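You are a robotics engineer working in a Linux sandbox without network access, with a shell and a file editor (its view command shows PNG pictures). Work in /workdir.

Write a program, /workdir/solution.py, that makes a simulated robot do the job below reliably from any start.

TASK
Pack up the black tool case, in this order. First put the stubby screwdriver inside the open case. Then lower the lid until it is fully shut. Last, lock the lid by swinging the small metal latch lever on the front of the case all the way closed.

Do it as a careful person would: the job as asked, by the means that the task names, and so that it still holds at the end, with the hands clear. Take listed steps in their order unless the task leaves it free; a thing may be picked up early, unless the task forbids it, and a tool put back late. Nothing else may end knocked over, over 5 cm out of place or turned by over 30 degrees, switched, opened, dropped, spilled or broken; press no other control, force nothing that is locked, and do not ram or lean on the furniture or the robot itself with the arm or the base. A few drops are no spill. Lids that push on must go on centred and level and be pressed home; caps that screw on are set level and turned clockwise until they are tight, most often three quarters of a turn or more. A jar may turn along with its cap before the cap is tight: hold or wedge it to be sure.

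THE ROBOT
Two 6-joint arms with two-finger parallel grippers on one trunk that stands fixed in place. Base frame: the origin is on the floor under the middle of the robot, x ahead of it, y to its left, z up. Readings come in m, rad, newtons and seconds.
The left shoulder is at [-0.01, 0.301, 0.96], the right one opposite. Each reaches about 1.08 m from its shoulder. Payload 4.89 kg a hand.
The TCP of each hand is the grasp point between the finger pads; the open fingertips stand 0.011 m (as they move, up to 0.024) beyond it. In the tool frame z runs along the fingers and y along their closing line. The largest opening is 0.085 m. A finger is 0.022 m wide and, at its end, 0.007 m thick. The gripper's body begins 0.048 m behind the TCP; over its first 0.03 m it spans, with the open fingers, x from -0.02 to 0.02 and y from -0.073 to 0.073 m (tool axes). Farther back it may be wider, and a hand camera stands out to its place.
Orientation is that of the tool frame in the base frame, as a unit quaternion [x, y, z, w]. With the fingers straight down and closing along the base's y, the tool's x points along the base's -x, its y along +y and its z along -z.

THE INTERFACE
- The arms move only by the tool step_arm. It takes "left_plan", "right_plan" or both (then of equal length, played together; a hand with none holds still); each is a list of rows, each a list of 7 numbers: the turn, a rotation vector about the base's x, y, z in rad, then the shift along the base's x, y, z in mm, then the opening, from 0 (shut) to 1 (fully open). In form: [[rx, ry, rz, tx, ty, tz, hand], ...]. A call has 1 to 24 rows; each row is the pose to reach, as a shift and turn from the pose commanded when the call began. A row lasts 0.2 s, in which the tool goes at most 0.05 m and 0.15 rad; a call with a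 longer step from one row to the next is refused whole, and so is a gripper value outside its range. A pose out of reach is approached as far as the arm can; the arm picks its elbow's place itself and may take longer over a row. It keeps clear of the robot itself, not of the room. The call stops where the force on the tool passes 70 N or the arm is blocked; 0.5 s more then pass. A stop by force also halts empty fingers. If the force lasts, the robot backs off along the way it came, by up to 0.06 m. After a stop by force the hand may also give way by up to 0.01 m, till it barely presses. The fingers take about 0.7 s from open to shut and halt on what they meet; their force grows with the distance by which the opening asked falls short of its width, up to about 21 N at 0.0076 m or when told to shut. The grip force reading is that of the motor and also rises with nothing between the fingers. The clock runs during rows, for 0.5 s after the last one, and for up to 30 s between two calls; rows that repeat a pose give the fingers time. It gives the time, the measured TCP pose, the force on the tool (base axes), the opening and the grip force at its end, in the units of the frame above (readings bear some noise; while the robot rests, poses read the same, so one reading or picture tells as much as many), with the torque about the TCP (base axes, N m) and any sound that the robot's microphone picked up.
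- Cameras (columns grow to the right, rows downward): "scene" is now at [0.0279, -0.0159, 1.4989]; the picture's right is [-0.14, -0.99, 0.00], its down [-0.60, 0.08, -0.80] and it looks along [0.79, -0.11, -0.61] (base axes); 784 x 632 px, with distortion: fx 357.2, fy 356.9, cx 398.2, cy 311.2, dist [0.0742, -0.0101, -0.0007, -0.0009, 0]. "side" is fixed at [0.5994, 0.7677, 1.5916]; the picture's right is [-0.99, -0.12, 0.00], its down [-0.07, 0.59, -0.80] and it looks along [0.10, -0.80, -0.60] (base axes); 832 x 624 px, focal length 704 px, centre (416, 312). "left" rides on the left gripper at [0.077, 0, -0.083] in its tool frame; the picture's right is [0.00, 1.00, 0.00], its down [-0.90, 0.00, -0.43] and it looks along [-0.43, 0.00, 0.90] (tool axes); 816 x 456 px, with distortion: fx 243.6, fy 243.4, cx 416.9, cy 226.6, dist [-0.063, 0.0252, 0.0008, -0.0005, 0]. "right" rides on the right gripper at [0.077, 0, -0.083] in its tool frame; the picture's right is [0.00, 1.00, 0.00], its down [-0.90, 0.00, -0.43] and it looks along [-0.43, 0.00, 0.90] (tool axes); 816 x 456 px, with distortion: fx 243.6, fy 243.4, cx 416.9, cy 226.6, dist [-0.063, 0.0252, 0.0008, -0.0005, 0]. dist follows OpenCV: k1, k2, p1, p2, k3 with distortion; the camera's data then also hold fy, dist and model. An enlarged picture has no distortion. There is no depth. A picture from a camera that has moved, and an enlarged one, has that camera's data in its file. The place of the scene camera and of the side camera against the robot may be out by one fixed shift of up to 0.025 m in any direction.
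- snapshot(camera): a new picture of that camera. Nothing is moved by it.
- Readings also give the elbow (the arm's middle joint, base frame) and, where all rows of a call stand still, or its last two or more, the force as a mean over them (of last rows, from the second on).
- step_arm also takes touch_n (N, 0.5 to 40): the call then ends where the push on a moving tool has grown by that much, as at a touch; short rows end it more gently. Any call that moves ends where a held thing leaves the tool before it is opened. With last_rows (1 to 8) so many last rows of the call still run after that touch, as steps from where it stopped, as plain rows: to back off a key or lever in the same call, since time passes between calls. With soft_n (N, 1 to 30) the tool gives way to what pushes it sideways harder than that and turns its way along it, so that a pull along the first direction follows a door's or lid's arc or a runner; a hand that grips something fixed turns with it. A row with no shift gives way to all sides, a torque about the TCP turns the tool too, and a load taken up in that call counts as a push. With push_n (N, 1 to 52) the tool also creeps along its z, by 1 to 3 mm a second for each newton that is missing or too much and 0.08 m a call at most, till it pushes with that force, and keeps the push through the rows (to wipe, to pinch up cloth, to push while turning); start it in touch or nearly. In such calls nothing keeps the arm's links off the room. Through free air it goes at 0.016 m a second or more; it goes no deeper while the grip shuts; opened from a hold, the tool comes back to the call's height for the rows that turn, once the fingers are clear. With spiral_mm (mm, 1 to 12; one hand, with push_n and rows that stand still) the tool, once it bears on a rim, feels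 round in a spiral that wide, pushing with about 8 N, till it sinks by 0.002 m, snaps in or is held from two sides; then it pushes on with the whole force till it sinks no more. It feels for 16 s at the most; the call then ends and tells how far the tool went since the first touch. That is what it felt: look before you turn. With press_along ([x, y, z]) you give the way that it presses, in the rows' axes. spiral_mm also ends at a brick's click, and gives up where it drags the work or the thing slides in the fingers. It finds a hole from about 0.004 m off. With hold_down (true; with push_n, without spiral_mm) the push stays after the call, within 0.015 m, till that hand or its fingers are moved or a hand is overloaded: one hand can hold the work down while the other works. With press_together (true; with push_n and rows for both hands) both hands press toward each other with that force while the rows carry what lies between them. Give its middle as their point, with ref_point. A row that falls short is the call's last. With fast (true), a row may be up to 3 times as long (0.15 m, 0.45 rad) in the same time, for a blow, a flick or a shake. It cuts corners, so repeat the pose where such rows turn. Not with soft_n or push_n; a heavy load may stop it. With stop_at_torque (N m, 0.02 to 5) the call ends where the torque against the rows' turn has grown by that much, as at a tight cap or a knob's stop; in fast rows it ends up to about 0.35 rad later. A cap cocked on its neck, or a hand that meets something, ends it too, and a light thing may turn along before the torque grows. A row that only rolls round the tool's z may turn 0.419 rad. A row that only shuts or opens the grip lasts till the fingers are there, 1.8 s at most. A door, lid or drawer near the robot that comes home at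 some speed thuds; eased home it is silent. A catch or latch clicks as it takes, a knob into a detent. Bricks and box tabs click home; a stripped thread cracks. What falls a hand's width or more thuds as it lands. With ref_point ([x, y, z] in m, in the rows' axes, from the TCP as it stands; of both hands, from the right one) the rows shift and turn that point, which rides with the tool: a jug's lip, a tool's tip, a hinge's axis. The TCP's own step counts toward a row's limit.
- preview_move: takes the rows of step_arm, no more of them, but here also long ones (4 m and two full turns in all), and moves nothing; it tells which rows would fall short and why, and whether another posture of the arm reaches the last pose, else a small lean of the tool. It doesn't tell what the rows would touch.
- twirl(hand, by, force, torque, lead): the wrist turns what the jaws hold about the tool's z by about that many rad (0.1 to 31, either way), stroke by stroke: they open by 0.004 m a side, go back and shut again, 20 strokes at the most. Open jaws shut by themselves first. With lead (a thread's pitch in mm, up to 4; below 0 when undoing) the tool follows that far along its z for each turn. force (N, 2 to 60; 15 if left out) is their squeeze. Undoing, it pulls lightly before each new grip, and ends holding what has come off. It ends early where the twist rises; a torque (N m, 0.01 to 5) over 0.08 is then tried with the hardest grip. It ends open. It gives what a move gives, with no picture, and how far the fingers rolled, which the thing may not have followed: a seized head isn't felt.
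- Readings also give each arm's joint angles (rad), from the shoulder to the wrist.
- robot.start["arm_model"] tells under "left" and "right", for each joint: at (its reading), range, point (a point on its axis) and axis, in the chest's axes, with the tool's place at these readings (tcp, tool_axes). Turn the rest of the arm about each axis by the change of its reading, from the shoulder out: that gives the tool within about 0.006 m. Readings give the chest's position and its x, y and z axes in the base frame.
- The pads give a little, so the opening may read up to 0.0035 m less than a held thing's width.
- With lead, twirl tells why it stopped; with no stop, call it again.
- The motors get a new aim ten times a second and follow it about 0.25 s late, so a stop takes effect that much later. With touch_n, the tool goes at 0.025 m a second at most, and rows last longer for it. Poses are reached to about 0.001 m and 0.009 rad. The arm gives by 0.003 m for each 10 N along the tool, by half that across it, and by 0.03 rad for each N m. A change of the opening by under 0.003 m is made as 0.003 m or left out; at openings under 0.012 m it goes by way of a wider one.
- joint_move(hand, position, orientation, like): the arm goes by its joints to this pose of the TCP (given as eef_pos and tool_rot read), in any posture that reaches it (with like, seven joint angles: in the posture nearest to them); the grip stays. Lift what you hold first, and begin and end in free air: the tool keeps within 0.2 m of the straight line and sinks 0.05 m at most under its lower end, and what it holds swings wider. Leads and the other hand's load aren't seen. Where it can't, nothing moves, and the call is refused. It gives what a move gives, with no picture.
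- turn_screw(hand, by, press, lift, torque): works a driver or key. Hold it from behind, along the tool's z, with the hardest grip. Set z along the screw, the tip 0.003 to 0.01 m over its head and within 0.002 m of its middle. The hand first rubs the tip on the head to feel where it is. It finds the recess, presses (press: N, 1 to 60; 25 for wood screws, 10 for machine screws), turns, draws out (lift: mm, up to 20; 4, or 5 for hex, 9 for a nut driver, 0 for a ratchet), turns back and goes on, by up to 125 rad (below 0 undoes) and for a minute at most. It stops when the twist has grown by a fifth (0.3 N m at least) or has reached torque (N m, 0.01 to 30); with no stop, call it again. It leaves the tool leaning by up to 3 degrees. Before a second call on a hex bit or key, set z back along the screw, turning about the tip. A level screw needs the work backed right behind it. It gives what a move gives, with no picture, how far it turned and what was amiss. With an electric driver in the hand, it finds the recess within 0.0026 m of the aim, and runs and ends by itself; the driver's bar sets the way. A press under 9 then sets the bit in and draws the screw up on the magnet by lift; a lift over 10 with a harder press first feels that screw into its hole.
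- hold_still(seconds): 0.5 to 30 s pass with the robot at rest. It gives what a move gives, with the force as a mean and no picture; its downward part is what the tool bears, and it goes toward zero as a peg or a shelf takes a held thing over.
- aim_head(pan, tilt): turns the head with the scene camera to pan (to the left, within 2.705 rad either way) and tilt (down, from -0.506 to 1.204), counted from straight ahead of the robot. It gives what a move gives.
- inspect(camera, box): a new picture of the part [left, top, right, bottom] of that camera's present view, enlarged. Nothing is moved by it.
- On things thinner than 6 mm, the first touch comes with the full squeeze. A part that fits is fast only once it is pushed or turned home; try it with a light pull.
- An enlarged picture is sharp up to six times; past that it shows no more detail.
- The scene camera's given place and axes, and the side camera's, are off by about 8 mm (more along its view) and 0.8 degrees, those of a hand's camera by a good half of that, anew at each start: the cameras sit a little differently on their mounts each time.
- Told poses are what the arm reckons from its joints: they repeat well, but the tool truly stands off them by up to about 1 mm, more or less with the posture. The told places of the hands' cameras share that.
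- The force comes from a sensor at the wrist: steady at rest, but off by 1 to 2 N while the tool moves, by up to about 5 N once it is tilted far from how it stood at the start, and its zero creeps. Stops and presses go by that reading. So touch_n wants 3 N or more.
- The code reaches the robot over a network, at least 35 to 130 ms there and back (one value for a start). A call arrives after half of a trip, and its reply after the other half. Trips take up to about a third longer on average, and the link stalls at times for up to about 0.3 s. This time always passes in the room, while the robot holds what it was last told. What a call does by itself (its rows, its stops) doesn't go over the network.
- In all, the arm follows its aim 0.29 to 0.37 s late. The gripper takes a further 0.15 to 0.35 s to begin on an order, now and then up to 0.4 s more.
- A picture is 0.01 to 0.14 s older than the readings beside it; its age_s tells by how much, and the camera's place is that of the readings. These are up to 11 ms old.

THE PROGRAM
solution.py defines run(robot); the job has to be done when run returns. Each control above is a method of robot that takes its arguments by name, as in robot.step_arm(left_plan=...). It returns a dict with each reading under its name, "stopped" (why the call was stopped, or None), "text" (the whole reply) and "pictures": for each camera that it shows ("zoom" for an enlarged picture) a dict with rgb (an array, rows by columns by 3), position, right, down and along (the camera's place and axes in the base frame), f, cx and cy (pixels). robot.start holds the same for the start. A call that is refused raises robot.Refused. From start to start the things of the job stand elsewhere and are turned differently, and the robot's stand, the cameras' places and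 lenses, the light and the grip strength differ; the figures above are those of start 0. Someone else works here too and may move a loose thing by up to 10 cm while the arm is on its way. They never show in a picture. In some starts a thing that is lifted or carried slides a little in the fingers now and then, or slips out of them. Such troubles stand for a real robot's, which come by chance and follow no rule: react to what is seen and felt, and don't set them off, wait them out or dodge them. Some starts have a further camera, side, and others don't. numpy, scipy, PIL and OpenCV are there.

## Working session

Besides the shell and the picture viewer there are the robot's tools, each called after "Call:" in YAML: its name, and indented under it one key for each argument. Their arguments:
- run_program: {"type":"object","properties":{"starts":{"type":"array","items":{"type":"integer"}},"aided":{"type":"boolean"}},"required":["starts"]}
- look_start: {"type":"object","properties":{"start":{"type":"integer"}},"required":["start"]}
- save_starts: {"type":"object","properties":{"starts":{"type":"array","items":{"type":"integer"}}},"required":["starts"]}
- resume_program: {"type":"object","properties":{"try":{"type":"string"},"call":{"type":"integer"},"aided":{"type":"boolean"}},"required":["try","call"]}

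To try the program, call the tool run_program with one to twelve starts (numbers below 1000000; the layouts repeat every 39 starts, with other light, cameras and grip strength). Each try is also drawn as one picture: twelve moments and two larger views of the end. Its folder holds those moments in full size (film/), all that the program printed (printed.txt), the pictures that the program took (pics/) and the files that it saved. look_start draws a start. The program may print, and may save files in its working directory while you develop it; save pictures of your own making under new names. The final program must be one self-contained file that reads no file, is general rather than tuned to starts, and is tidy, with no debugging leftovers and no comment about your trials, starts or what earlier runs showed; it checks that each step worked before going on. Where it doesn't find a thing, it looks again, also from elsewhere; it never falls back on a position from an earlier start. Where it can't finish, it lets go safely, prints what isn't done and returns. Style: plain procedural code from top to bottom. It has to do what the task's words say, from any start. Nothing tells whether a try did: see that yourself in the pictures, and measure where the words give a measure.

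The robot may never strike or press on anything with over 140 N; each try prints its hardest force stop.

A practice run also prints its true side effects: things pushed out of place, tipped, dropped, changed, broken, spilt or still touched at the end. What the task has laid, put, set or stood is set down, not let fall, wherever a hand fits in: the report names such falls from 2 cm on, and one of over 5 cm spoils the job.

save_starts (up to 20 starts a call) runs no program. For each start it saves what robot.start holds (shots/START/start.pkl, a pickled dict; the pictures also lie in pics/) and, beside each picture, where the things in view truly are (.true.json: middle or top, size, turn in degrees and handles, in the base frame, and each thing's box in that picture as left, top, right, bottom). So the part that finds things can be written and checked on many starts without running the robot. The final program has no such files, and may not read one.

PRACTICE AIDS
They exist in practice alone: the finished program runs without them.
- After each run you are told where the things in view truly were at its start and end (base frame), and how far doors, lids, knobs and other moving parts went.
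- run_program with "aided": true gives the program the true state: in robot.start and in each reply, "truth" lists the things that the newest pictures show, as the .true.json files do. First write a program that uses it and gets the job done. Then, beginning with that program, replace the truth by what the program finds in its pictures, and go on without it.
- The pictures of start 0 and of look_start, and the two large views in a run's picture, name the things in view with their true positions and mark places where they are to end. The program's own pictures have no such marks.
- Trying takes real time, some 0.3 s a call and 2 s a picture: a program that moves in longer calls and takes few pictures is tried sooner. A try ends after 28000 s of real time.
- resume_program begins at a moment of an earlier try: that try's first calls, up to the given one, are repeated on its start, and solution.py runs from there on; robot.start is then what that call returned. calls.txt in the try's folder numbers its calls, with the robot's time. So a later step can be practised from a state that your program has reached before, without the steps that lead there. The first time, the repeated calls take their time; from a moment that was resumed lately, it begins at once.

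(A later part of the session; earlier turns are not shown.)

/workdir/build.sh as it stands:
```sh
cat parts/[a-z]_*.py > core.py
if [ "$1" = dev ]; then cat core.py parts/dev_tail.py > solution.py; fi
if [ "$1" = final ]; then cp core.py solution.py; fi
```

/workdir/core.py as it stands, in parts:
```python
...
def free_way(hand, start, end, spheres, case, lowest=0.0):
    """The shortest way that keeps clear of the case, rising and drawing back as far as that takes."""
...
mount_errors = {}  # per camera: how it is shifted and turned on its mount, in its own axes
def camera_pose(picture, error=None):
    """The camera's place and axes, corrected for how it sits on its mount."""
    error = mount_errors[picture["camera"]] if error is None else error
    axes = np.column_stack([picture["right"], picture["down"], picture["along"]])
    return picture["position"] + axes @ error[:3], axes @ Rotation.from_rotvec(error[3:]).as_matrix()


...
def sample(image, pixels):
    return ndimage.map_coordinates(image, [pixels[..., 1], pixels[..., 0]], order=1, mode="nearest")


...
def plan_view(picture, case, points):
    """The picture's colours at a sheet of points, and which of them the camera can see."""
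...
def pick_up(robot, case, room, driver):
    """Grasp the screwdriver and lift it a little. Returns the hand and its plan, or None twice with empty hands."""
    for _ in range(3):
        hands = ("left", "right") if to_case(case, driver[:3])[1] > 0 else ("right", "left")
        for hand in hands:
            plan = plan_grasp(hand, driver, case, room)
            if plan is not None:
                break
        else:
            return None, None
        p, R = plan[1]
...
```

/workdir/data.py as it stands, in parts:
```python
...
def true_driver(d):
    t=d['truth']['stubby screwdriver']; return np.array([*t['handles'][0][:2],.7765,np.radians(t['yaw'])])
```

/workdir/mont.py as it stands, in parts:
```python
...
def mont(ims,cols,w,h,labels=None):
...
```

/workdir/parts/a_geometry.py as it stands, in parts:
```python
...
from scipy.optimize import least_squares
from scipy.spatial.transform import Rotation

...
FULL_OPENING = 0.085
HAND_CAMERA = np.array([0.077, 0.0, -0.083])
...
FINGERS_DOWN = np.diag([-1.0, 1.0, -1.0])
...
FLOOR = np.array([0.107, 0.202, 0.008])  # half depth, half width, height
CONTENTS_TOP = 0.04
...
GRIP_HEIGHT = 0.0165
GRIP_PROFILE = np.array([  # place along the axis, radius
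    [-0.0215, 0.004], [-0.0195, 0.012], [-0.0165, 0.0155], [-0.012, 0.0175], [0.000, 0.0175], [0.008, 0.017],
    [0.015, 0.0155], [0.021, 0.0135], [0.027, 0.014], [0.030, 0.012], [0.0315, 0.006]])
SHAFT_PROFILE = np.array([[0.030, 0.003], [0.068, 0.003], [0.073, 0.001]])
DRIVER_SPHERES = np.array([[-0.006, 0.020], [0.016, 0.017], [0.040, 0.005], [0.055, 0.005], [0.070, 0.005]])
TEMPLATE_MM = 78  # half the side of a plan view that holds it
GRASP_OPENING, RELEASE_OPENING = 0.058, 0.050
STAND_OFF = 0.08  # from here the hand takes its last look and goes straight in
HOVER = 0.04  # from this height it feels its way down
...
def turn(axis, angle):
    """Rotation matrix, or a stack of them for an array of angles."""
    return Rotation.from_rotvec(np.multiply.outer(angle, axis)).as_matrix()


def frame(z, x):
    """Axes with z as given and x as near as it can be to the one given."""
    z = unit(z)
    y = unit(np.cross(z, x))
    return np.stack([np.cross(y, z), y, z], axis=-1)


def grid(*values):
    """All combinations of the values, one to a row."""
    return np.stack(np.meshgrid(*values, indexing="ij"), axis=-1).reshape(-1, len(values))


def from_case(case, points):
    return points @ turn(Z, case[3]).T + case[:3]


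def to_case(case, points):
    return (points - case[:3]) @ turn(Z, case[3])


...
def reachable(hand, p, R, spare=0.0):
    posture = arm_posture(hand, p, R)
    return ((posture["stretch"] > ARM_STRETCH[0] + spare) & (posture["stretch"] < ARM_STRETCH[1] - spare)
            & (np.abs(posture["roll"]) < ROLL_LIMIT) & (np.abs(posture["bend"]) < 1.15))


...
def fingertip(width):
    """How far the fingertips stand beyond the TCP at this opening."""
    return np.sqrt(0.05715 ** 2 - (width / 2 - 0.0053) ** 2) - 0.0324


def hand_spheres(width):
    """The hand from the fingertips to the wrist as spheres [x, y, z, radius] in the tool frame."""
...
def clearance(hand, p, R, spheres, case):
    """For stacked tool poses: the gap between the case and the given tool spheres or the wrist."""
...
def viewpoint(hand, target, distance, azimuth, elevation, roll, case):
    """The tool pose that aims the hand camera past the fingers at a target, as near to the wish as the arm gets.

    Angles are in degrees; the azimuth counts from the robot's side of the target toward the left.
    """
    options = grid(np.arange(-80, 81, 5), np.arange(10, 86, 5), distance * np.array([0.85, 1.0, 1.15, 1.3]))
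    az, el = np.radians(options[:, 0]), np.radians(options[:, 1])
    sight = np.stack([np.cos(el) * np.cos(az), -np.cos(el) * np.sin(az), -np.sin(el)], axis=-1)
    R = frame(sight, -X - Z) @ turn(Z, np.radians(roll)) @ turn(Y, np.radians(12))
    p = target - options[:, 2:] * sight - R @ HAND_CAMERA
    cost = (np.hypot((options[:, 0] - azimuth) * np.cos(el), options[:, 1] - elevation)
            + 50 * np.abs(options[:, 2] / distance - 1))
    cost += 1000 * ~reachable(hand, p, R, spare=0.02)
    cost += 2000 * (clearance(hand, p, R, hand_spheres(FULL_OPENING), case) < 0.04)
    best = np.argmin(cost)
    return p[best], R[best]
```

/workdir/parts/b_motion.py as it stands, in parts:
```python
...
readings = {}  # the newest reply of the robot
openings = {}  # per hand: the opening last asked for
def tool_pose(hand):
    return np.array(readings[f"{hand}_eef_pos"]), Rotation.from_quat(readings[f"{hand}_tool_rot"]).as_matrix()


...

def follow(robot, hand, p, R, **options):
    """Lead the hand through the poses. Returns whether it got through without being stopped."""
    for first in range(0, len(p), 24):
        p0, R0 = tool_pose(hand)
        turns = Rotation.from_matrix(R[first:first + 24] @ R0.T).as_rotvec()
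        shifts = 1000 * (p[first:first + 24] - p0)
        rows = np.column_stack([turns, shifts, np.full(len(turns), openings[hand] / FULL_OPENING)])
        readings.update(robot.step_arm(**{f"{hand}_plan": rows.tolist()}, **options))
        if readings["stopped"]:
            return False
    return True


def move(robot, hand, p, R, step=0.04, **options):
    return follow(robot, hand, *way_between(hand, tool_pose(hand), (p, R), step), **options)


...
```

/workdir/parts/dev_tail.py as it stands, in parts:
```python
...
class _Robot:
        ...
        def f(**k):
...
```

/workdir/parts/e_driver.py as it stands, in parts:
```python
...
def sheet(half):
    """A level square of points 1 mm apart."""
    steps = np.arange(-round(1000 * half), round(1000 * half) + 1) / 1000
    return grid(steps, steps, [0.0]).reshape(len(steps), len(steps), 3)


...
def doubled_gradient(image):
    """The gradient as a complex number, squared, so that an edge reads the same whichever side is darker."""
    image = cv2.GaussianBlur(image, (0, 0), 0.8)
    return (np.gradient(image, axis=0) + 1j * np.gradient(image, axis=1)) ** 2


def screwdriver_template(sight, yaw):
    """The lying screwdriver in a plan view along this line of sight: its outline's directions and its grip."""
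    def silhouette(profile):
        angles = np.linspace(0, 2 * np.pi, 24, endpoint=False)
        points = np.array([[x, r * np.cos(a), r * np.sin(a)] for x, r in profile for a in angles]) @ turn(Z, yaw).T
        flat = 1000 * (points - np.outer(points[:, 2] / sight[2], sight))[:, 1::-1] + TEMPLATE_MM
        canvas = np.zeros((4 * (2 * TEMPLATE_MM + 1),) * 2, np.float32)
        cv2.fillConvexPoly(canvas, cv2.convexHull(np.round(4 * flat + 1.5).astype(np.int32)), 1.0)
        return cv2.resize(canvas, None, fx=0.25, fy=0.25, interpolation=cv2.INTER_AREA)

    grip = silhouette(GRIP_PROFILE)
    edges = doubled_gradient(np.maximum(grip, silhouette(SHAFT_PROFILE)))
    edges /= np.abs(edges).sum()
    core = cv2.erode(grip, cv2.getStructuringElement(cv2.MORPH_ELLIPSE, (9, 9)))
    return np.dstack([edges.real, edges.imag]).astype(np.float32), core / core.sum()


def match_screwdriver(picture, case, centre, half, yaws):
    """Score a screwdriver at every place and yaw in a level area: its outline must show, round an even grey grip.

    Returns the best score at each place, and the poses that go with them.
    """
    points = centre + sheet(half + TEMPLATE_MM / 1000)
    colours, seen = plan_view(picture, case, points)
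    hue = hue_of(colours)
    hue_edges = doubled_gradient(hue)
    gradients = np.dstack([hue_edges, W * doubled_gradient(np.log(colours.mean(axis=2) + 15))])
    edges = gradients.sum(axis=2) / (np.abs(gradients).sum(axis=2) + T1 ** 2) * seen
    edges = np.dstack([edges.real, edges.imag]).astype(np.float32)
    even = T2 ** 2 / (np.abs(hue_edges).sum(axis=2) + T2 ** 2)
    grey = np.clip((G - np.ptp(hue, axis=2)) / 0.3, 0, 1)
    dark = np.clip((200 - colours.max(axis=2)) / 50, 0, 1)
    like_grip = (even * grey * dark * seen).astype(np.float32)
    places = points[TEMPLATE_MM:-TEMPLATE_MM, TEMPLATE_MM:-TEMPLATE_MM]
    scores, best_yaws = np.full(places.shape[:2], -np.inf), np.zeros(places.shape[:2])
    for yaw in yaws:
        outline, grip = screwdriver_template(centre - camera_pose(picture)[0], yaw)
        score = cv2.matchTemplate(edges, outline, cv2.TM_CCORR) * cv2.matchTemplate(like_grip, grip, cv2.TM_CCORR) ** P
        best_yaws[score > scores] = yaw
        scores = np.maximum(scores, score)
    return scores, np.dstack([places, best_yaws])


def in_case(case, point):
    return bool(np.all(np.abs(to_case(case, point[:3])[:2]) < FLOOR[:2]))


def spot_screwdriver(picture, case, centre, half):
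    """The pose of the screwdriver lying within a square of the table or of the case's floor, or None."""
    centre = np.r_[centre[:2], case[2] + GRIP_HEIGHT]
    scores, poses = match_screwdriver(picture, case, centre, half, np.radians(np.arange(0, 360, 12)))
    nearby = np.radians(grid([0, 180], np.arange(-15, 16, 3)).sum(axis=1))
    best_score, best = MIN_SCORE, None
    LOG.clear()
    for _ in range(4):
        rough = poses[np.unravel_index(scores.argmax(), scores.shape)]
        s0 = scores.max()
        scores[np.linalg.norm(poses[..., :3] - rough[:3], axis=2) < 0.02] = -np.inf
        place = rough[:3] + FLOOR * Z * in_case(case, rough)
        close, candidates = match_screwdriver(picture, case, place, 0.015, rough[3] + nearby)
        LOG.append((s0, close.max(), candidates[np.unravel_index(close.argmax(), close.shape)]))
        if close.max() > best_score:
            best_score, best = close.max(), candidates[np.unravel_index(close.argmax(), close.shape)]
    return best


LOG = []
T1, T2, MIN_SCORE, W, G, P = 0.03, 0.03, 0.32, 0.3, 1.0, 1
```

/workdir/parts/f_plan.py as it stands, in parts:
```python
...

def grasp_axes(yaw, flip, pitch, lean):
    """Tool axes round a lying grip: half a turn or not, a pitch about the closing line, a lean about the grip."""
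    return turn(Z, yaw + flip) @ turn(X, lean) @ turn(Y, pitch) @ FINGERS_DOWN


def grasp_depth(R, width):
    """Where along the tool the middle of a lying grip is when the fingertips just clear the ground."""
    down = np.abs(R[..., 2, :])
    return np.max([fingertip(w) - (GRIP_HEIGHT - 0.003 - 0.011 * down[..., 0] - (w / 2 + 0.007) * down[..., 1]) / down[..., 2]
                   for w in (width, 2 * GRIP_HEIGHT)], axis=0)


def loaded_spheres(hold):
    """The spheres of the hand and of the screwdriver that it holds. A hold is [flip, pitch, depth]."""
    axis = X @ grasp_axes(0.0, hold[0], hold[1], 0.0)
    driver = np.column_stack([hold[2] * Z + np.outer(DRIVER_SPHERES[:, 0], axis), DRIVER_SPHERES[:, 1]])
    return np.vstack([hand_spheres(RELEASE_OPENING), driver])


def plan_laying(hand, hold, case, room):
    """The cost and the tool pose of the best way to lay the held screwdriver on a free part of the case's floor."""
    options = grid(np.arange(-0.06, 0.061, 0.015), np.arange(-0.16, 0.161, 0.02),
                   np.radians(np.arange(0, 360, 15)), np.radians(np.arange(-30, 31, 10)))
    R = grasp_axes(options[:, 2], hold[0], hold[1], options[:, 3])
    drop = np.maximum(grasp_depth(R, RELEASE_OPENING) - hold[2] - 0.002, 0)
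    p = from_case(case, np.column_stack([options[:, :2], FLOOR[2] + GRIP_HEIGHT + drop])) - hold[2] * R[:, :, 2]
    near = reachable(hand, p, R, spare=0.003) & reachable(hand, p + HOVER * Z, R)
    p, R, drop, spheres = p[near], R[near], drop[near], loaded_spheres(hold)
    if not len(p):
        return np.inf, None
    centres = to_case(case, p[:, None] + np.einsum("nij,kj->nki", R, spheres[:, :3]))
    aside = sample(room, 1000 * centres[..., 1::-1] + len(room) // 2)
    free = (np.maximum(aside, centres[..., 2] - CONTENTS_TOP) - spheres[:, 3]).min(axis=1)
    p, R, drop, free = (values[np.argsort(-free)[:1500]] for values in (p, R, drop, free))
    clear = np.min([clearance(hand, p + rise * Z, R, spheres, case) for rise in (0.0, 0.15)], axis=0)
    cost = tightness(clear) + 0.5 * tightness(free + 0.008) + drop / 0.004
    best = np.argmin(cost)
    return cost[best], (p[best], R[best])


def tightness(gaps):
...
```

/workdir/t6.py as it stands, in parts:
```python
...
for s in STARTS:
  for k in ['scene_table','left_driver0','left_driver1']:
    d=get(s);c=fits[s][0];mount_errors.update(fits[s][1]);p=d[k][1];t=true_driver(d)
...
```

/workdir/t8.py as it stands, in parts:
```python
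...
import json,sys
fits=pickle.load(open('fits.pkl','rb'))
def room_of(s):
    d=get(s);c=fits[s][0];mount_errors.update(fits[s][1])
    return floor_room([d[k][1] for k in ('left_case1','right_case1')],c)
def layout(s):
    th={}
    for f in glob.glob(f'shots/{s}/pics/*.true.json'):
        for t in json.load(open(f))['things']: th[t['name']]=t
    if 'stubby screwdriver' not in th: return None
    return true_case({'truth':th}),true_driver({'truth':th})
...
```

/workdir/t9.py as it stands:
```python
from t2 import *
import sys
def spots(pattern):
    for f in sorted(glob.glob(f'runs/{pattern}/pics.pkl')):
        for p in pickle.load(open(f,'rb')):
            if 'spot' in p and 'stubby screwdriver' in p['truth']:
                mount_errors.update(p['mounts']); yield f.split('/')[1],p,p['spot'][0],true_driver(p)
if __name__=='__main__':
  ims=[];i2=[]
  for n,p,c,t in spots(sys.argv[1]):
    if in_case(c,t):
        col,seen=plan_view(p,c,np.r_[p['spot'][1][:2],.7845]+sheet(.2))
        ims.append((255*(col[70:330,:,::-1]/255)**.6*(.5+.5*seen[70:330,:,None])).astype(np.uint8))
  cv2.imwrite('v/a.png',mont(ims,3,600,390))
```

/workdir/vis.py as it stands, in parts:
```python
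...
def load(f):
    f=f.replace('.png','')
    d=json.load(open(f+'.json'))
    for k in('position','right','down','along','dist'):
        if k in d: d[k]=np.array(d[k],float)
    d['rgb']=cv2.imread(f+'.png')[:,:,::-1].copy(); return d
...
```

```bash
cd /workdir && python3 - <<'EOF'
a=open('parts/a_geometry.py').read()
a=a.replace('''GRASP_OPENING, RELEASE_OPENING = 0.058, 0.050
''','''HOLDING_PLACES = [  # along the axis, thickness there, opening to take it with, opening to let go with
    (0.0, 0.035, 0.058, 0.050), (0.048, 0.006, 0.019, 0.016)]
''')
old=a[a.index("    options = grid(np.arange(-80, 81, 5)"):]
a=a.replace(old,'''    options = grid(np.arange(-80, 81, 10), np.arange(10, 86, 5), np.arange(-150, 151, 30), [0.85, 1.0, 1.15, 1.3])
    az, el, rolls = np.radians(options[:, :3]).T
    sight = np.stack([np.cos(el) * np.cos(az), -np.cos(el) * np.sin(az), -np.sin(el)], axis=-1)
    R = frame(sight, -X - Z) @ turn(Z, rolls) @ turn(Y, np.radians(12))
    p = target - distance * options[:, 3:] * sight - R @ HAND_CAMERA
    cost = (np.hypot((options[:, 0] - azimuth) * np.cos(el), options[:, 1] - elevation)
            + 0.1 * np.abs(options[:, 2] - roll) + 50 * np.abs(options[:, 3] - 1))
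    best = np.argsort(cost + 1000 * ~reachable(hand, p, R, spare=0.02))[:2000]
    clear = clearance(hand, p[best], R[best], hand_spheres(FULL_OPENING), case)
    best = best[np.argmax(np.minimum(clear, 0.04))]
    return p[best], R[best]


''')
open('parts/a_geometry.py','w').write(a)

b=open('parts/b_motion.py').read()
old=b[b.index("def follow"):b.index("def move")]
b=b.replace(old,'''def follow(robot, hand, p, R, **options):
    """Lead the hand through the poses and let it settle. Returns whether it got through without being stopped."""
    p0, R0 = tool_pose(hand)
    p, R = np.array([p0, *p, p[-1], p[-1]]), np.array([R0, *R, R[-1], R[-1]])
    for base in range(0, len(p) - 1, 24):
        turns = Rotation.from_matrix(R[base + 1:base + 25] @ R[base].T).as_rotvec()
        shifts = 1000 * (p[base + 1:base + 25] - p[base])
        rows = np.column_stack([turns, shifts, np.full(len(turns), openings[hand] / FULL_OPENING)])
        readings.update(robot.step_arm(**{f"{hand}_plan": rows.tolist()}, **options))
        if readings["stopped"]:
            return False
    return True


''')
open('parts/b_motion.py','w').write(b)

e=open('parts/e_driver.py').read()
old=e[e.index("    grip = silhouette(GRIP_PROFILE)"):e.index("def match_screwdriver")]
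e=e.replace(old,'''    grip = silhouette(GRIP_PROFILE)
    edges = doubled_gradient(np.maximum(grip, silhouette(SHAFT_PROFILE)))
    disc = cv2.getStructuringElement(cv2.MORPH_ELLIPSE, (9, 9))
    core, by_grip = cv2.erode(grip, disc), cv2.dilate(grip, disc) > 0
    left = sheet(TEMPLATE_MM / 1000) @ turn(Z, yaw)[:, 1] > 0
    parts = [edges * part / np.abs(edges * part).sum() for part in (by_grip & left, by_grip & ~left, ~by_grip)]
    return [np.dstack([part.real, part.imag]).astype(np.float32) for part in parts], core / core.sum()


''')
e=e.replace('''        outline, grip = screwdriver_template(centre - camera_pose(picture)[0], yaw)
        score = cv2.matchTemplate(edges, outline, cv2.TM_CCORR) * cv2.matchTemplate(like_grip, grip, cv2.TM_CCORR) ** P
''','''        outlines, grip = screwdriver_template(centre - camera_pose(picture)[0], yaw)
        shown = [np.maximum(cv2.matchTemplate(edges, outline, cv2.TM_CCORR), 0.05) for outline in outlines]
        score = np.cbrt(np.prod(shown, axis=0)) * cv2.matchTemplate(like_grip, grip, cv2.TM_CCORR)
''').replace('''"""The lying screwdriver in a plan view along this line of sight: its outline's directions and its grip."""''','''"""The lying screwdriver in a plan view along this line of sight.

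    Returns the outline's directions on either flank of the grip and along the shaft, and the grip's inside.
    """''')
open('parts/e_driver.py','w').write(e)
EOF
sh build.sh; cat > t11.py <<'EOF'
from t9 import *
def samples(pats):
    for pat in pats:
        if pat=='old':
            fits=pickle.load(open('fits.pkl','rb'))
            for s in STARTS:
                d=get(s);c=fits[s][0];mount_errors.update(fits[s][1]);t=true_driver(d)
                yield f'o{s}',d['scene_table'][1],c,t,from_case(c,np.array([.08,.46,0])),.26
                yield f'o{s}',d['left_driver0'][1],c,t,t[:3]+[.02,-.02,0],.13
        else:
            for n,p,c,t in spots(pat): yield n,p,c,t,p['spot'][1],float(p['spot'][2])
if __name__=='__main__':
  for a in sys.argv[1:]:
    if '=' in a: exec('core.'+a)
  rows={}
  for n,p,c,t,ce,h in samples([a for a in sys.argv[1:] if '=' not in a]):
    kind='scene' if p['camera']=='scene' else ('case' if in_case(c,t) else 'table')+('_near' if h<.05 else '')
    spot_screwdriver(p,c,ce,h)
    good=[l for l in LOG if np.linalg.norm((l[2]-t)[:2])<.008];bad=[l for l in LOG if np.linalg.norm((l[2]-t)[:2])>.015]
    g=max(good,key=lambda l:l[1]) if good else None
    rows.setdefault(kind,[]).append('%s:%s|%02.0f,%02.0f'%(n.replace('_start','_'),'%02.0f,%02.0f(%.0f,%.0f)'%(100*g[0],100*g[1],1000*np.linalg.norm((g[2]-t)[:2]),(np.degrees(g[2][3]-t[3])+180)%360-180) if g else '--',100*max([l[0] for l in bad]+[0]),100*max([l[1] for l in bad]+[0])))
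  for k in rows: print(k,'  '.join(rows[k]))
EOF
time python3 t11.py '008*' old
```

```text
scene 008_0:35,46(1,7)|22,25  008_1:45,55(3,-9)|22,22  008_20:33,42(3,0)|22,23  008_23:48,57(4,-9)|20,20  008_32:34,48(1,-11)|23,23  008_9:34,38(2,6)|18,19  o39:34,45(1,7)|20,22  o41:51,53(6,1)|24,25  o48:34,37(2,6)|20,20  o52:39,51(4,5)|21,20  o53:27,48(2,7)|20,19  o59:30,38(0,3)|21,22  o68:53,62(4,-9)|21,20  o71:38,53(5,-10)|19,21  o72:26,48(2,4)|21,22  o74:33,45(1,5)|21,22
table 008_0:48,54(1,4)|13,13  008_0:51,62(1,-2)|14,14  008_1:40,50(1,-3)|14,14  008_20:48,62(2,-3)|17,18  008_20:44,58(1,-3)|29,30  008_23:46,48(1,-3)|13,14  008_23:35,47(2,-7)|13,15  008_32:47,47(1,-5)|12,12  008_9:44,44(1,3)|10,10  o39:40,54(1,4)|14,13  o41:38,54(2,1)|14,16  o48:38,47(2,6)|20,29  o52:60,64(1,-1)|13,16  o53:53,58(0,1)|18,23  o59:43,59(1,-3)|18,19  o68:40,51(2,-3)|14,14  o71:49,53(1,-4)|00,00  o72:34,45(1,-2)|17,19  o74:45,49(2,-1)|11,11
table_near 008_0:51,51(2,1)|00,00  008_0:47,57(2,-2)|10,09  008_1:38,46(2,0)|16,19  008_20:51,54(2,-3)|00,00  008_20:45,59(2,-3)|00,00  008_23:--|09,11  008_23:43,54(2,-4)|07,10  008_32:50,50(1,-5)|07,11  008_9:55,54(2,3)|00,00
case 008_0:--|32,34  008_1:37,44(1,3)|32,30  008_20:59,58(1,-2)|30,31  008_23:39,42(2,-3)|26,25  008_32:51,48(2,2)|32,35  008_9:35,45(1,4)|28,33
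real	3m44.298s
user	3m42.601s
sys	0m1.393s
```

```bash
cd /workdir && cat > t12.py <<'EOF'
from t9 import *
ims=[]
for n,p,c,t in spots(sys.argv[1]):
    if in_case(c,t):
        ce=np.r_[p['spot'][1][:2],.7845]
        spot_screwdriver(p,c,ce,.16)
        col,seen=plan_view(p,c,ce+sheet(.2))
        im=cv2.resize((255*(col[:,:,::-1]/255)**.6*(.5+.5*seen[:,:,None])).astype(np.uint8),None,fx=2,fy=2)
        for s0,s1,b in LOG:
            P=np.vstack([GRIP_PROFILE,SHAFT_PROFILE]);P=np.vstack([P,P[::-1]*[1,-1]]);P=np.c_[P,0*P[:,0]]@turn(Z,b[3]).T+b[:3]-ce
            q=np.int32(P[:,1::-1]*2000+400);cv2.polylines(im,[q],True,(0,255,255),1);cv2.putText(im,'%.2f'%s1,tuple(int(v) for v in q[0]),0,.6,(255,255,255),2)
        ims.append(im[140:660])
cv2.imwrite('v/a.png',mont(ims[:9],3,600,390))
EOF
python3 t12.py '008*'
```

```text
(no output)
```

View /workdir/v/a.png

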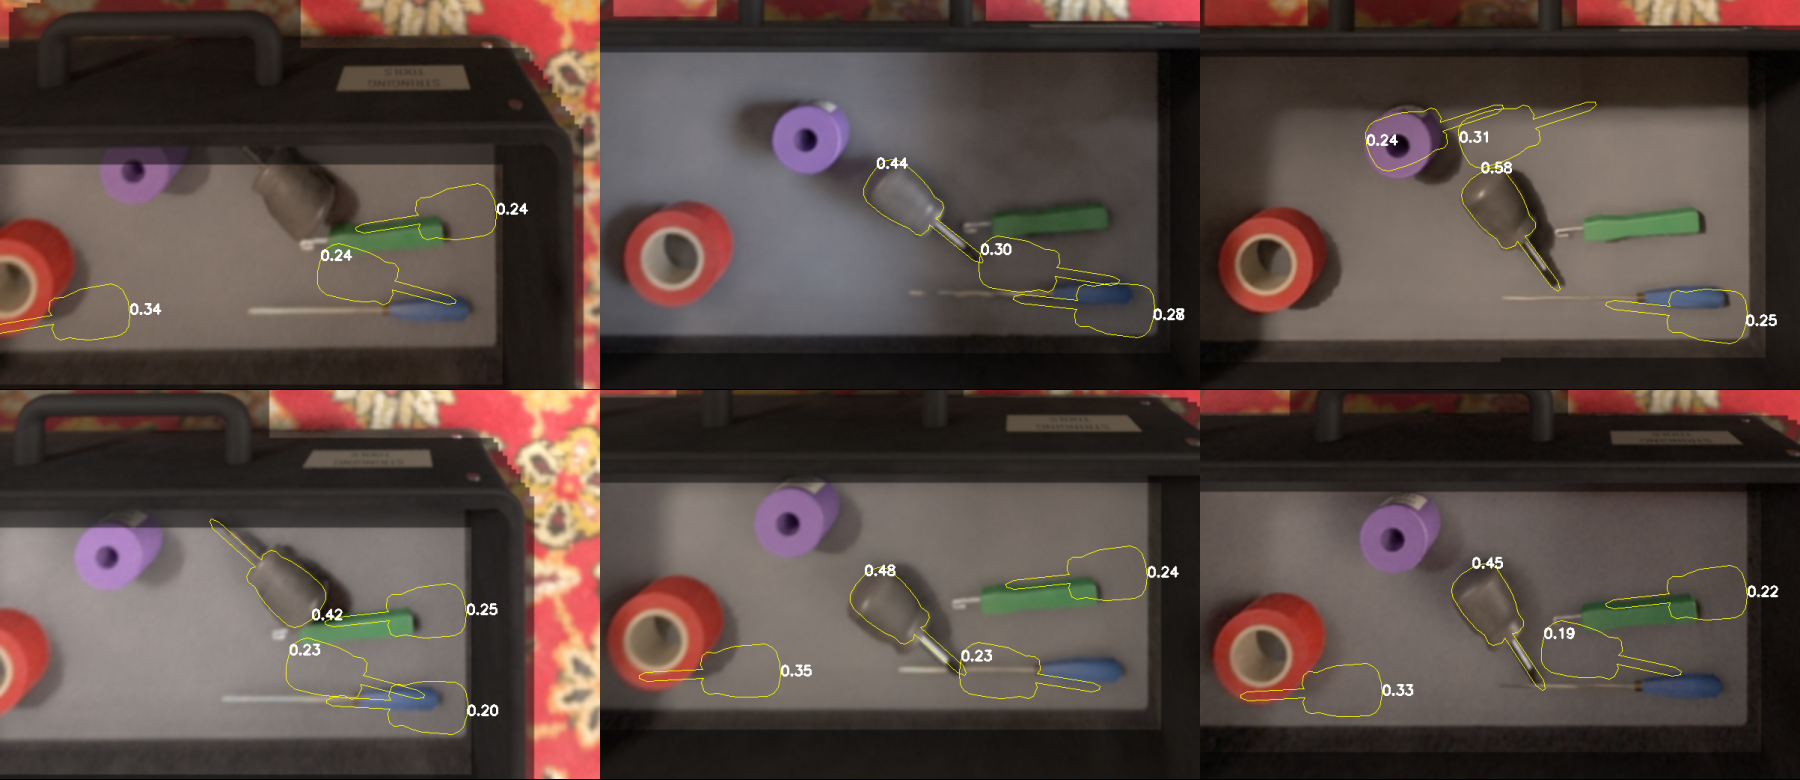

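```bash
cd /workdir && python3 - <<'EOF'
e=open('parts/e_driver.py').read()
old=e[e.index("    left = sheet(TEMPLATE_MM"):e.index("def match_screwdriver")]
e=e.replace(old,'''    along, across = (sheet(TEMPLATE_MM / 1000) @ turn(Z, yaw)).transpose(2, 0, 1)[:2]
    flanks = by_grip & (along > -0.012)
    parts = edges * np.array([flanks & (across > 0), flanks & (across < 0), by_grip & ~flanks, ~by_grip])
    return parts / np.abs(parts).sum(axis=(1, 2), keepdims=True), core / core.sum()


''').replace("on either flank of the grip and along the shaft","on the grip's two flanks, its butt and the shaft")
e=e.replace('''    edges = np.dstack([edges.real, edges.imag]).astype(np.float32)
''','')
old=e[e.index("        shown = ["):e.index("        best_yaws[score")]
e=e.replace(old,'''        shown = fftconvolve(edges[None], outlines[:, ::-1, ::-1].conj(), mode="valid", axes=(1, 2)).real
        score = np.maximum(shown, 0.05).prod(axis=0) ** 0.25 * cv2.matchTemplate(like_grip, grip, cv2.TM_CCORR)
''')
open('parts/e_driver.py','w').write(e)
a=open('parts/a_geometry.py').read()
a=a.replace("from scipy.spatial","from scipy.signal import fftconvolve\nfrom scipy.spatial")
open('parts/a_geometry.py','w').write(a)
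EOF
sh build.sh; (time python3 t11.py '008*') & python3 t11.py old > /tmp/o.txt; wait; cat /tmp/o.txt
```

```text
scene 008_0:38,47(1,7)|22,24  008_1:46,57(3,-9)|21,21  008_20:34,41(3,0)|22,21  008_23:48,58(4,-9)|18,19  008_32:37,48(1,-11)|22,23  008_9:34,38(2,6)|19,19
table 008_0:48,53(1,4)|11,14  008_0:53,62(1,-2)|13,14  008_1:42,51(1,-3)|14,15  008_20:50,61(2,-3)|18,18  008_20:44,57(1,-3)|27,30  008_23:46,48(1,-3)|12,12  008_23:37,48(2,-7)|12,15  008_32:50,50(1,-5)|00,00  008_9:45,45(1,3)|10,09
table_near 008_0:51,51(2,1)|00,00  008_0:50,59(3,-2)|10,09  008_1:39,47(1,0)|16,18  008_20:51,54(2,-3)|00,00  008_20:46,58(2,-3)|18,18  008_23:--|09,10  008_23:44,54(2,-4)|00,00  008_32:52,52(1,-5)|00,00  008_9:56,56(2,3)|00,00
case 008_0:--|24,26  008_1:35,42(1,3)|32,28  008_20:58,58(1,-2)|30,30  008_23:39,44(2,-3)|25,18  008_32:50,47(2,2)|25,26  008_9:36,45(1,4)|23,25
scene o39:36,46(2,7)|21,21  o41:52,53(5,1)|23,25  o48:33,36(3,6)|20,19  o52:40,52(4,5)|21,20  o53:24,48(2,7)|19,19  o59:30,39(0,3)|21,21  o68:52,64(4,-9)|22,20  o71:37,52(5,-10)|18,20  o72:22,20(7,67)|20,21  o74:34,45(1,5)|21,22
table o39:39,53(1,4)|14,18  o41:40,55(3,1)|15,16  o48:38,47(2,6)|16,27  o52:61,66(1,-1)|13,15  o53:53,58(0,1)|17,23  o59:44,59(1,-3)|19,21  o68:42,52(2,-3)|13,12  o71:51,55(2,-4)|00,00  o72:33,42(1,-2)|15,14  o74:46,49(2,-1)|11,11
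real	2m23.011s
user	2m16.268s
sys	0m3.273s
```

```bash
cd /workdir && python3 - <<'EOF'
e=open('parts/e_driver.py').read()
e=e.replace("np.arange(0, 360, 12)","np.arange(0, 360, 8)").replace("np.arange(-15, 16, 3)","np.arange(-12, 13, 2)").replace("0.03, 0.03, 0.32,","0.03, 0.03, 0.35,").replace("for _ in range(4):","for _ in range(3):")
open('parts/e_driver.py','w').write(e)
a=open('parts/a_geometry.py').read()
old=a[a.index("HOLDING_PLACES"):a.index("STAND_OFF")]
a=a.replace(old,'''BY_GRIP = {"along": 0.0, "thickness": 0.035, "opening": 0.058, "release": 0.050}
BY_SHAFT = {"along": 0.050, "thickness": 0.006, "opening": 0.019, "release": 0.016}
''')
open('parts/a_geometry.py','w').write(a)
f=open('parts/f_plan.py').read()
f=f[:f.index("def grasp_axes")]+'''def grasp_axes(yaw, flip, pitch, lean):
    """Tool axes for a lying screwdriver: half a turn or none, a pitch about the closing line, a lean about its axis."""
    return turn(Z, yaw + flip) @ turn(X, lean) @ turn(Y, pitch) @ FINGERS_DOWN


def grasp_depth(R, widths):
    """Where along the tool the screwdriver's axis lies when the fingertips just clear the ground at these widths."""
    x, y, z = np.abs(R[:, 2]).T
    return np.max([fingertip(w) - (GRIP_HEIGHT - 0.002 - 0.011 * x - (w / 2 + 0.007) * y) / z for w in widths], axis=0)


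def loaded_spheres(hold):
    """The spheres of the hand and of the screwdriver in it."""
    axis = X @ grasp_axes(0.0, hold["flip"], hold["pitch"], 0.0)
    centres = hold["depth"] * Z + np.outer(DRIVER_SPHERES[:, 0] - hold["along"], axis)
    return np.vstack([hand_spheres(hold["release"]), np.column_stack([centres, DRIVER_SPHERES[:, 1]])])


def tightness(gaps):
    """The cost of passing things at these distances."""
    return np.where(gaps > 0.002, (np.maximum(0.03 - gaps, 0) / 0.01) ** 2, np.inf)


def plan_laying(hand, hold, case, room):
    """The cost and the tool pose of the best way to lay the held screwdriver on a free part of the case's floor."""
    x, y, yaw, lean = grid(np.arange(-0.06, 0.061, 0.01), np.arange(-0.16, 0.161, 0.02),
                           np.radians(np.arange(0, 360, 15)), np.radians(np.arange(-30, 31, 10))).T
    R = grasp_axes(yaw, hold["flip"], hold["pitch"], lean)
    drop = np.maximum(grasp_depth(R, (hold["thickness"], hold["release"])) - hold["depth"] - 0.002, 0)
    p = from_case(case, np.column_stack([x, y, FLOOR[2] + GRIP_HEIGHT + drop])) - hold["depth"] * R[:, :, 2]
    usable = reachable(hand, p, R, spare=0.003) & reachable(hand, p + HOVER * Z, R) & (drop < 0.008)
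    if not usable.any():
        return np.inf, None
    p, R, drop, spheres = p[usable], R[usable], drop[usable], loaded_spheres(hold)
    centres = to_case(case, p[:, None] + spheres[:, :3] @ R.transpose(0, 2, 1))
    aside = sample(room, 1000 * centres[..., 1::-1] + len(room) // 2)
    free = (np.maximum(aside, centres[..., 2] - CONTENTS_TOP) - spheres[:, 3]).min(axis=1)
    cost = tightness(free + 0.008) / 2 + drop / 0.003
    p, R, cost = (values[np.argsort(cost)[:2000]] for values in (p, R, cost))
    cost += tightness(np.min([clearance(hand, p + rise * Z, R, spheres, case) for rise in (0.0, 0.15)], axis=0))
    best = np.argmin(cost)
    return cost[best], (p[best], R[best])


def plan_grasp(driver, case, room):
    """The best hold on the screwdriver from which it can also be laid in the case, with both tool poses, or None."""
    skew, flip, pitch, lean = np.radians(
        grid(np.arange(-20, 21, 10), [0, 180], np.arange(-50, 51, 10), np.arange(-40, 41, 4))).T
    R = grasp_axes(driver[3] + skew, flip, pitch, lean)
    holds = []
    for hand, kind in ((hand, kind) for hand in SIDE for kind in (BY_GRIP, BY_SHAFT)):
        depth = grasp_depth(R, (kind["thickness"], kind["opening"]))
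        p = driver[:3] + kind["along"] * turn(Z, driver[3]) @ X - depth[:, None] * R[:, :, 2]
        cost = (pitch / 0.7) ** 2 + ((depth - depth.min()) / 0.005) ** 3
        cost += (skew / 0.25) ** 2 + (lean / 0.15) ** 2 if kind is BY_GRIP else 12 + (skew / 0.05) ** 2
        usable = np.flatnonzero(reachable(hand, p, R, spare=0.003) & reachable(hand, p - STAND_OFF * R[:, :, 2], R)
                                & (depth < fingertip(kind["thickness"]) - 0.003))
        clear = [clearance(hand, p[usable] - back * R[usable, :, 2], R[usable], hand_spheres(kind["opening"]), case)
                 for back in (0.0, STAND_OFF / 2, STAND_OFF)]
        cost[usable] += 1.5 * tightness(np.min(clear, axis=0))
        holds += [{**kind, "hand": hand, "flip": flip[i], "pitch": pitch[i], "depth": depth[i],
                   "cost": cost[i], "grasp": (p[i], R[i])} for i in usable]
    best_cost, best, weighed = np.inf, None, set()
    for hold in sorted(holds, key=lambda hold: hold["cost"]):
        manner = tuple(hold[key] for key in ("hand", "along", "flip", "pitch"))
        if hold["cost"] < best_cost - 0.5 and manner not in weighed:
            weighed.add(manner)
            laying_cost, hold["laying"] = plan_laying(hold["hand"], hold, case, room)
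            if hold["cost"] + laying_cost < best_cost:
                best_cost, best = hold["cost"] + laying_cost, hold
    return best


'''
open('parts/f_plan.py','w').write(f)
t=open('t8.py').read()
t=t[:t.index("if __name__")]+'''
def describe(h,c,room):
    if h is None: return 'NONE'
    (p,R),(q,S),hand=h['grasp'],h['laying'],h['hand'];ls=loaded_spheres(h)
    P,RR=free_way(hand,(p-HOVER*R[:,2],R),(q+HOVER*Z,S),ls,c,lowest=.2)
    return '%s %s pitch %3.0f lean %3.0f depth %.0f clr %3.0f cost %.1f | lay %s lean %3.0f clr %.0f cost %.1f | way %d %.0f %d'%(hand,'shaft' if h['along'] else 'grip',np.degrees(h['pitch']),np.degrees(np.arcsin(R[2,1])),h['depth']*1000,1000*clearance(hand,p[None],R[None],hand_spheres(h['opening']),c)[0],h['cost'],
      to_case(c,q)[:2]*100,np.degrees(np.arcsin(S[2,1])),1000*clearance(hand,q[None],S[None],ls,c)[0],plan_laying(hand,h,c,room)[0],len(P),1000*clearance(hand,P,RR,ls,c).min(),(~reachable(hand,P,RR)).sum())
if __name__=='__main__':
  room=room_of(39)
  for s in [int(a) for a in sys.argv[1:]]:
    c,d=layout(s);t0=time.time();h=plan_grasp(d,c,room);t1=time.time()
    print(s,c[:2]*100,(d-c[:4])[:2]*100,describe(h,c,room),'%.1f'%(t1-t0))
'''
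open('t8.py','w').write(t)
EOF
sh build.sh; python3 t8.py 0 4 8 9 15 17 18 19 20 23 32 33 & cat > t13.py <<'EOF'
from t8 import *
room=room_of(39)
def row(c,x,y):
    out=[]
    for yaw in range(0,360,30):
        h=plan_grasp(np.r_[c[0]+x,c[1]+y,.7765,np.radians(yaw)],c,room)
        out.append(' -- ' if h is None else '%s%3.0f'%(('s' if h['along'] else 'g') if h['hand']=='left' else ('S' if h['along'] else 'G'),h['cost']))
    print('case %.2f rel %.2f %.3f'%(c[0],x,y),' '.join(out),flush=True)
if __name__=='__main__':
  c=np.array([.87,-.15,.76,0,np.radians(80)])
  for d in (.02,.03,.04): row(c,0.03,.211+d)
  c[0]=.97
  row(c,0.03,.251);row(c,.1,.35);row(c,.16,.33)
EOF
python3 t13.py > /tmp/o.txt; wait; cat /tmp/o.txt
```

```text
0 [ 97. -15.] [ 0.7 36.3] left grip pitch  30 lean   0 depth 13 clr  47 cost 1.1 | lay [-2.3  8.6] lean  10 clr 9 cost 6.8 | way 51 20 0 1.7
4 [ 92. -15.] [-14.   35.1] right grip pitch -10 lean   0 depth 11 clr  69 cost 0.1 | lay [1.9 1.9] lean   0 clr 33 cost 0.0 | way 17 33 0 1.4
8 [ 97. -15.] [-11.7  46.1] left grip pitch  30 lean   0 depth 13 clr 110 cost 1.1 | lay [-2.3  8.6] lean  10 clr 9 cost 6.8 | way 42 20 0 2.7
9 [ 92. -15.] [ 5.6 26.3] left grip pitch   0 lean  16 depth 15 clr  17 cost 8.7 | lay [-0.4  2.7] lean  30 clr 26 cost 2.0 | way 14 30 0 0.4
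15 [ 87. -10.] [-1.7 27.8] left grip pitch -30 lean   0 depth 13 clr  29 cost 3.1 | lay [0.8 2.6] lean   0 clr 35 cost 0.1 | way 15 30 0 0.7
17 [ 92. -20.] [-2.  37.6] left grip pitch  20 lean   0 depth 12 clr 108 cost 0.5 | lay [-3.2 10.4] lean  10 clr 12 cost 5.5 | way 16 22 0 2.5
18 [ 92. -15.] [ 8.  40.1] left grip pitch  30 lean   0 depth 13 clr 102 cost 1.1 | lay [0.5 2.5] lean   0 clr 28 cost 0.9 | way 55 36 0 1.1
19 [ 77. -10.] [ 3.1 25.6] left grip pitch -20 lean   0 depth 12 clr  23 cost 1.7 | lay [-0.1  2.4] lean   0 clr 29 cost 0.1 | way 15 31 0 0.5
20 [87. -5.] [11.3 27.4] left grip pitch   0 lean  12 depth 14 clr  15 cost 8.4 | lay [1.8 2.2] lean -10 clr 33 cost 0.0 | way 38 24 0 0.3
23 [ 97. -15.] [-2.  37.6] left grip pitch  30 lean   0 depth 13 clr 133 cost 1.1 | lay [-2.3  8.6] lean  10 clr 9 cost 6.8 | way 16 20 0 1.9
32 [ 92. -15.] [10.7 35.2] left grip pitch   0 lean  20 depth 17 clr  91 cost 10.1 | lay [-1.4  6.4] lean  20 clr 21 cost 1.4 | way 17 25 0 0.8
33 [ 82. -15.] [-7.4 26.9] left grip pitch -30 lean   0 depth 13 clr  21 cost 4.2 | lay [0.8 2.6] lean   0 clr 33 cost 0.2 | way 15 37 0 0.4
case 0.87 rel 0.03 0.231 s 29 s 15 s 12 g  9 s 12 s 15 s 29  --  g 16 g  9 g 16  -- 
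case 0.87 rel 0.03 0.241 s 21 s 13 g  8 g  4 g  8 s 13 s 21  --  g  8 g  4 g  8 g 27
case 0.87 rel 0.03 0.251 s 16 g 13 g  4 g  1 g  4 g 11 s 16 g 13 g  4 g  1 g  4 g 11
case 0.97 rel 0.03 0.251 s 28 s 19 s 14 g  7 g  6 g 11 s 16 g 20 g 17 g  7 g  6 g 11
case 0.97 rel 0.10 0.350 g  2 g  4 s 18 s 14 g  4 g  3 g  2 g  4 s 14 s 23 g  4 g  3
case 0.97 rel 0.16 0.330  --   --   --   --  s 37 s 14 s 14 s 37  --   --   --   -- 
```

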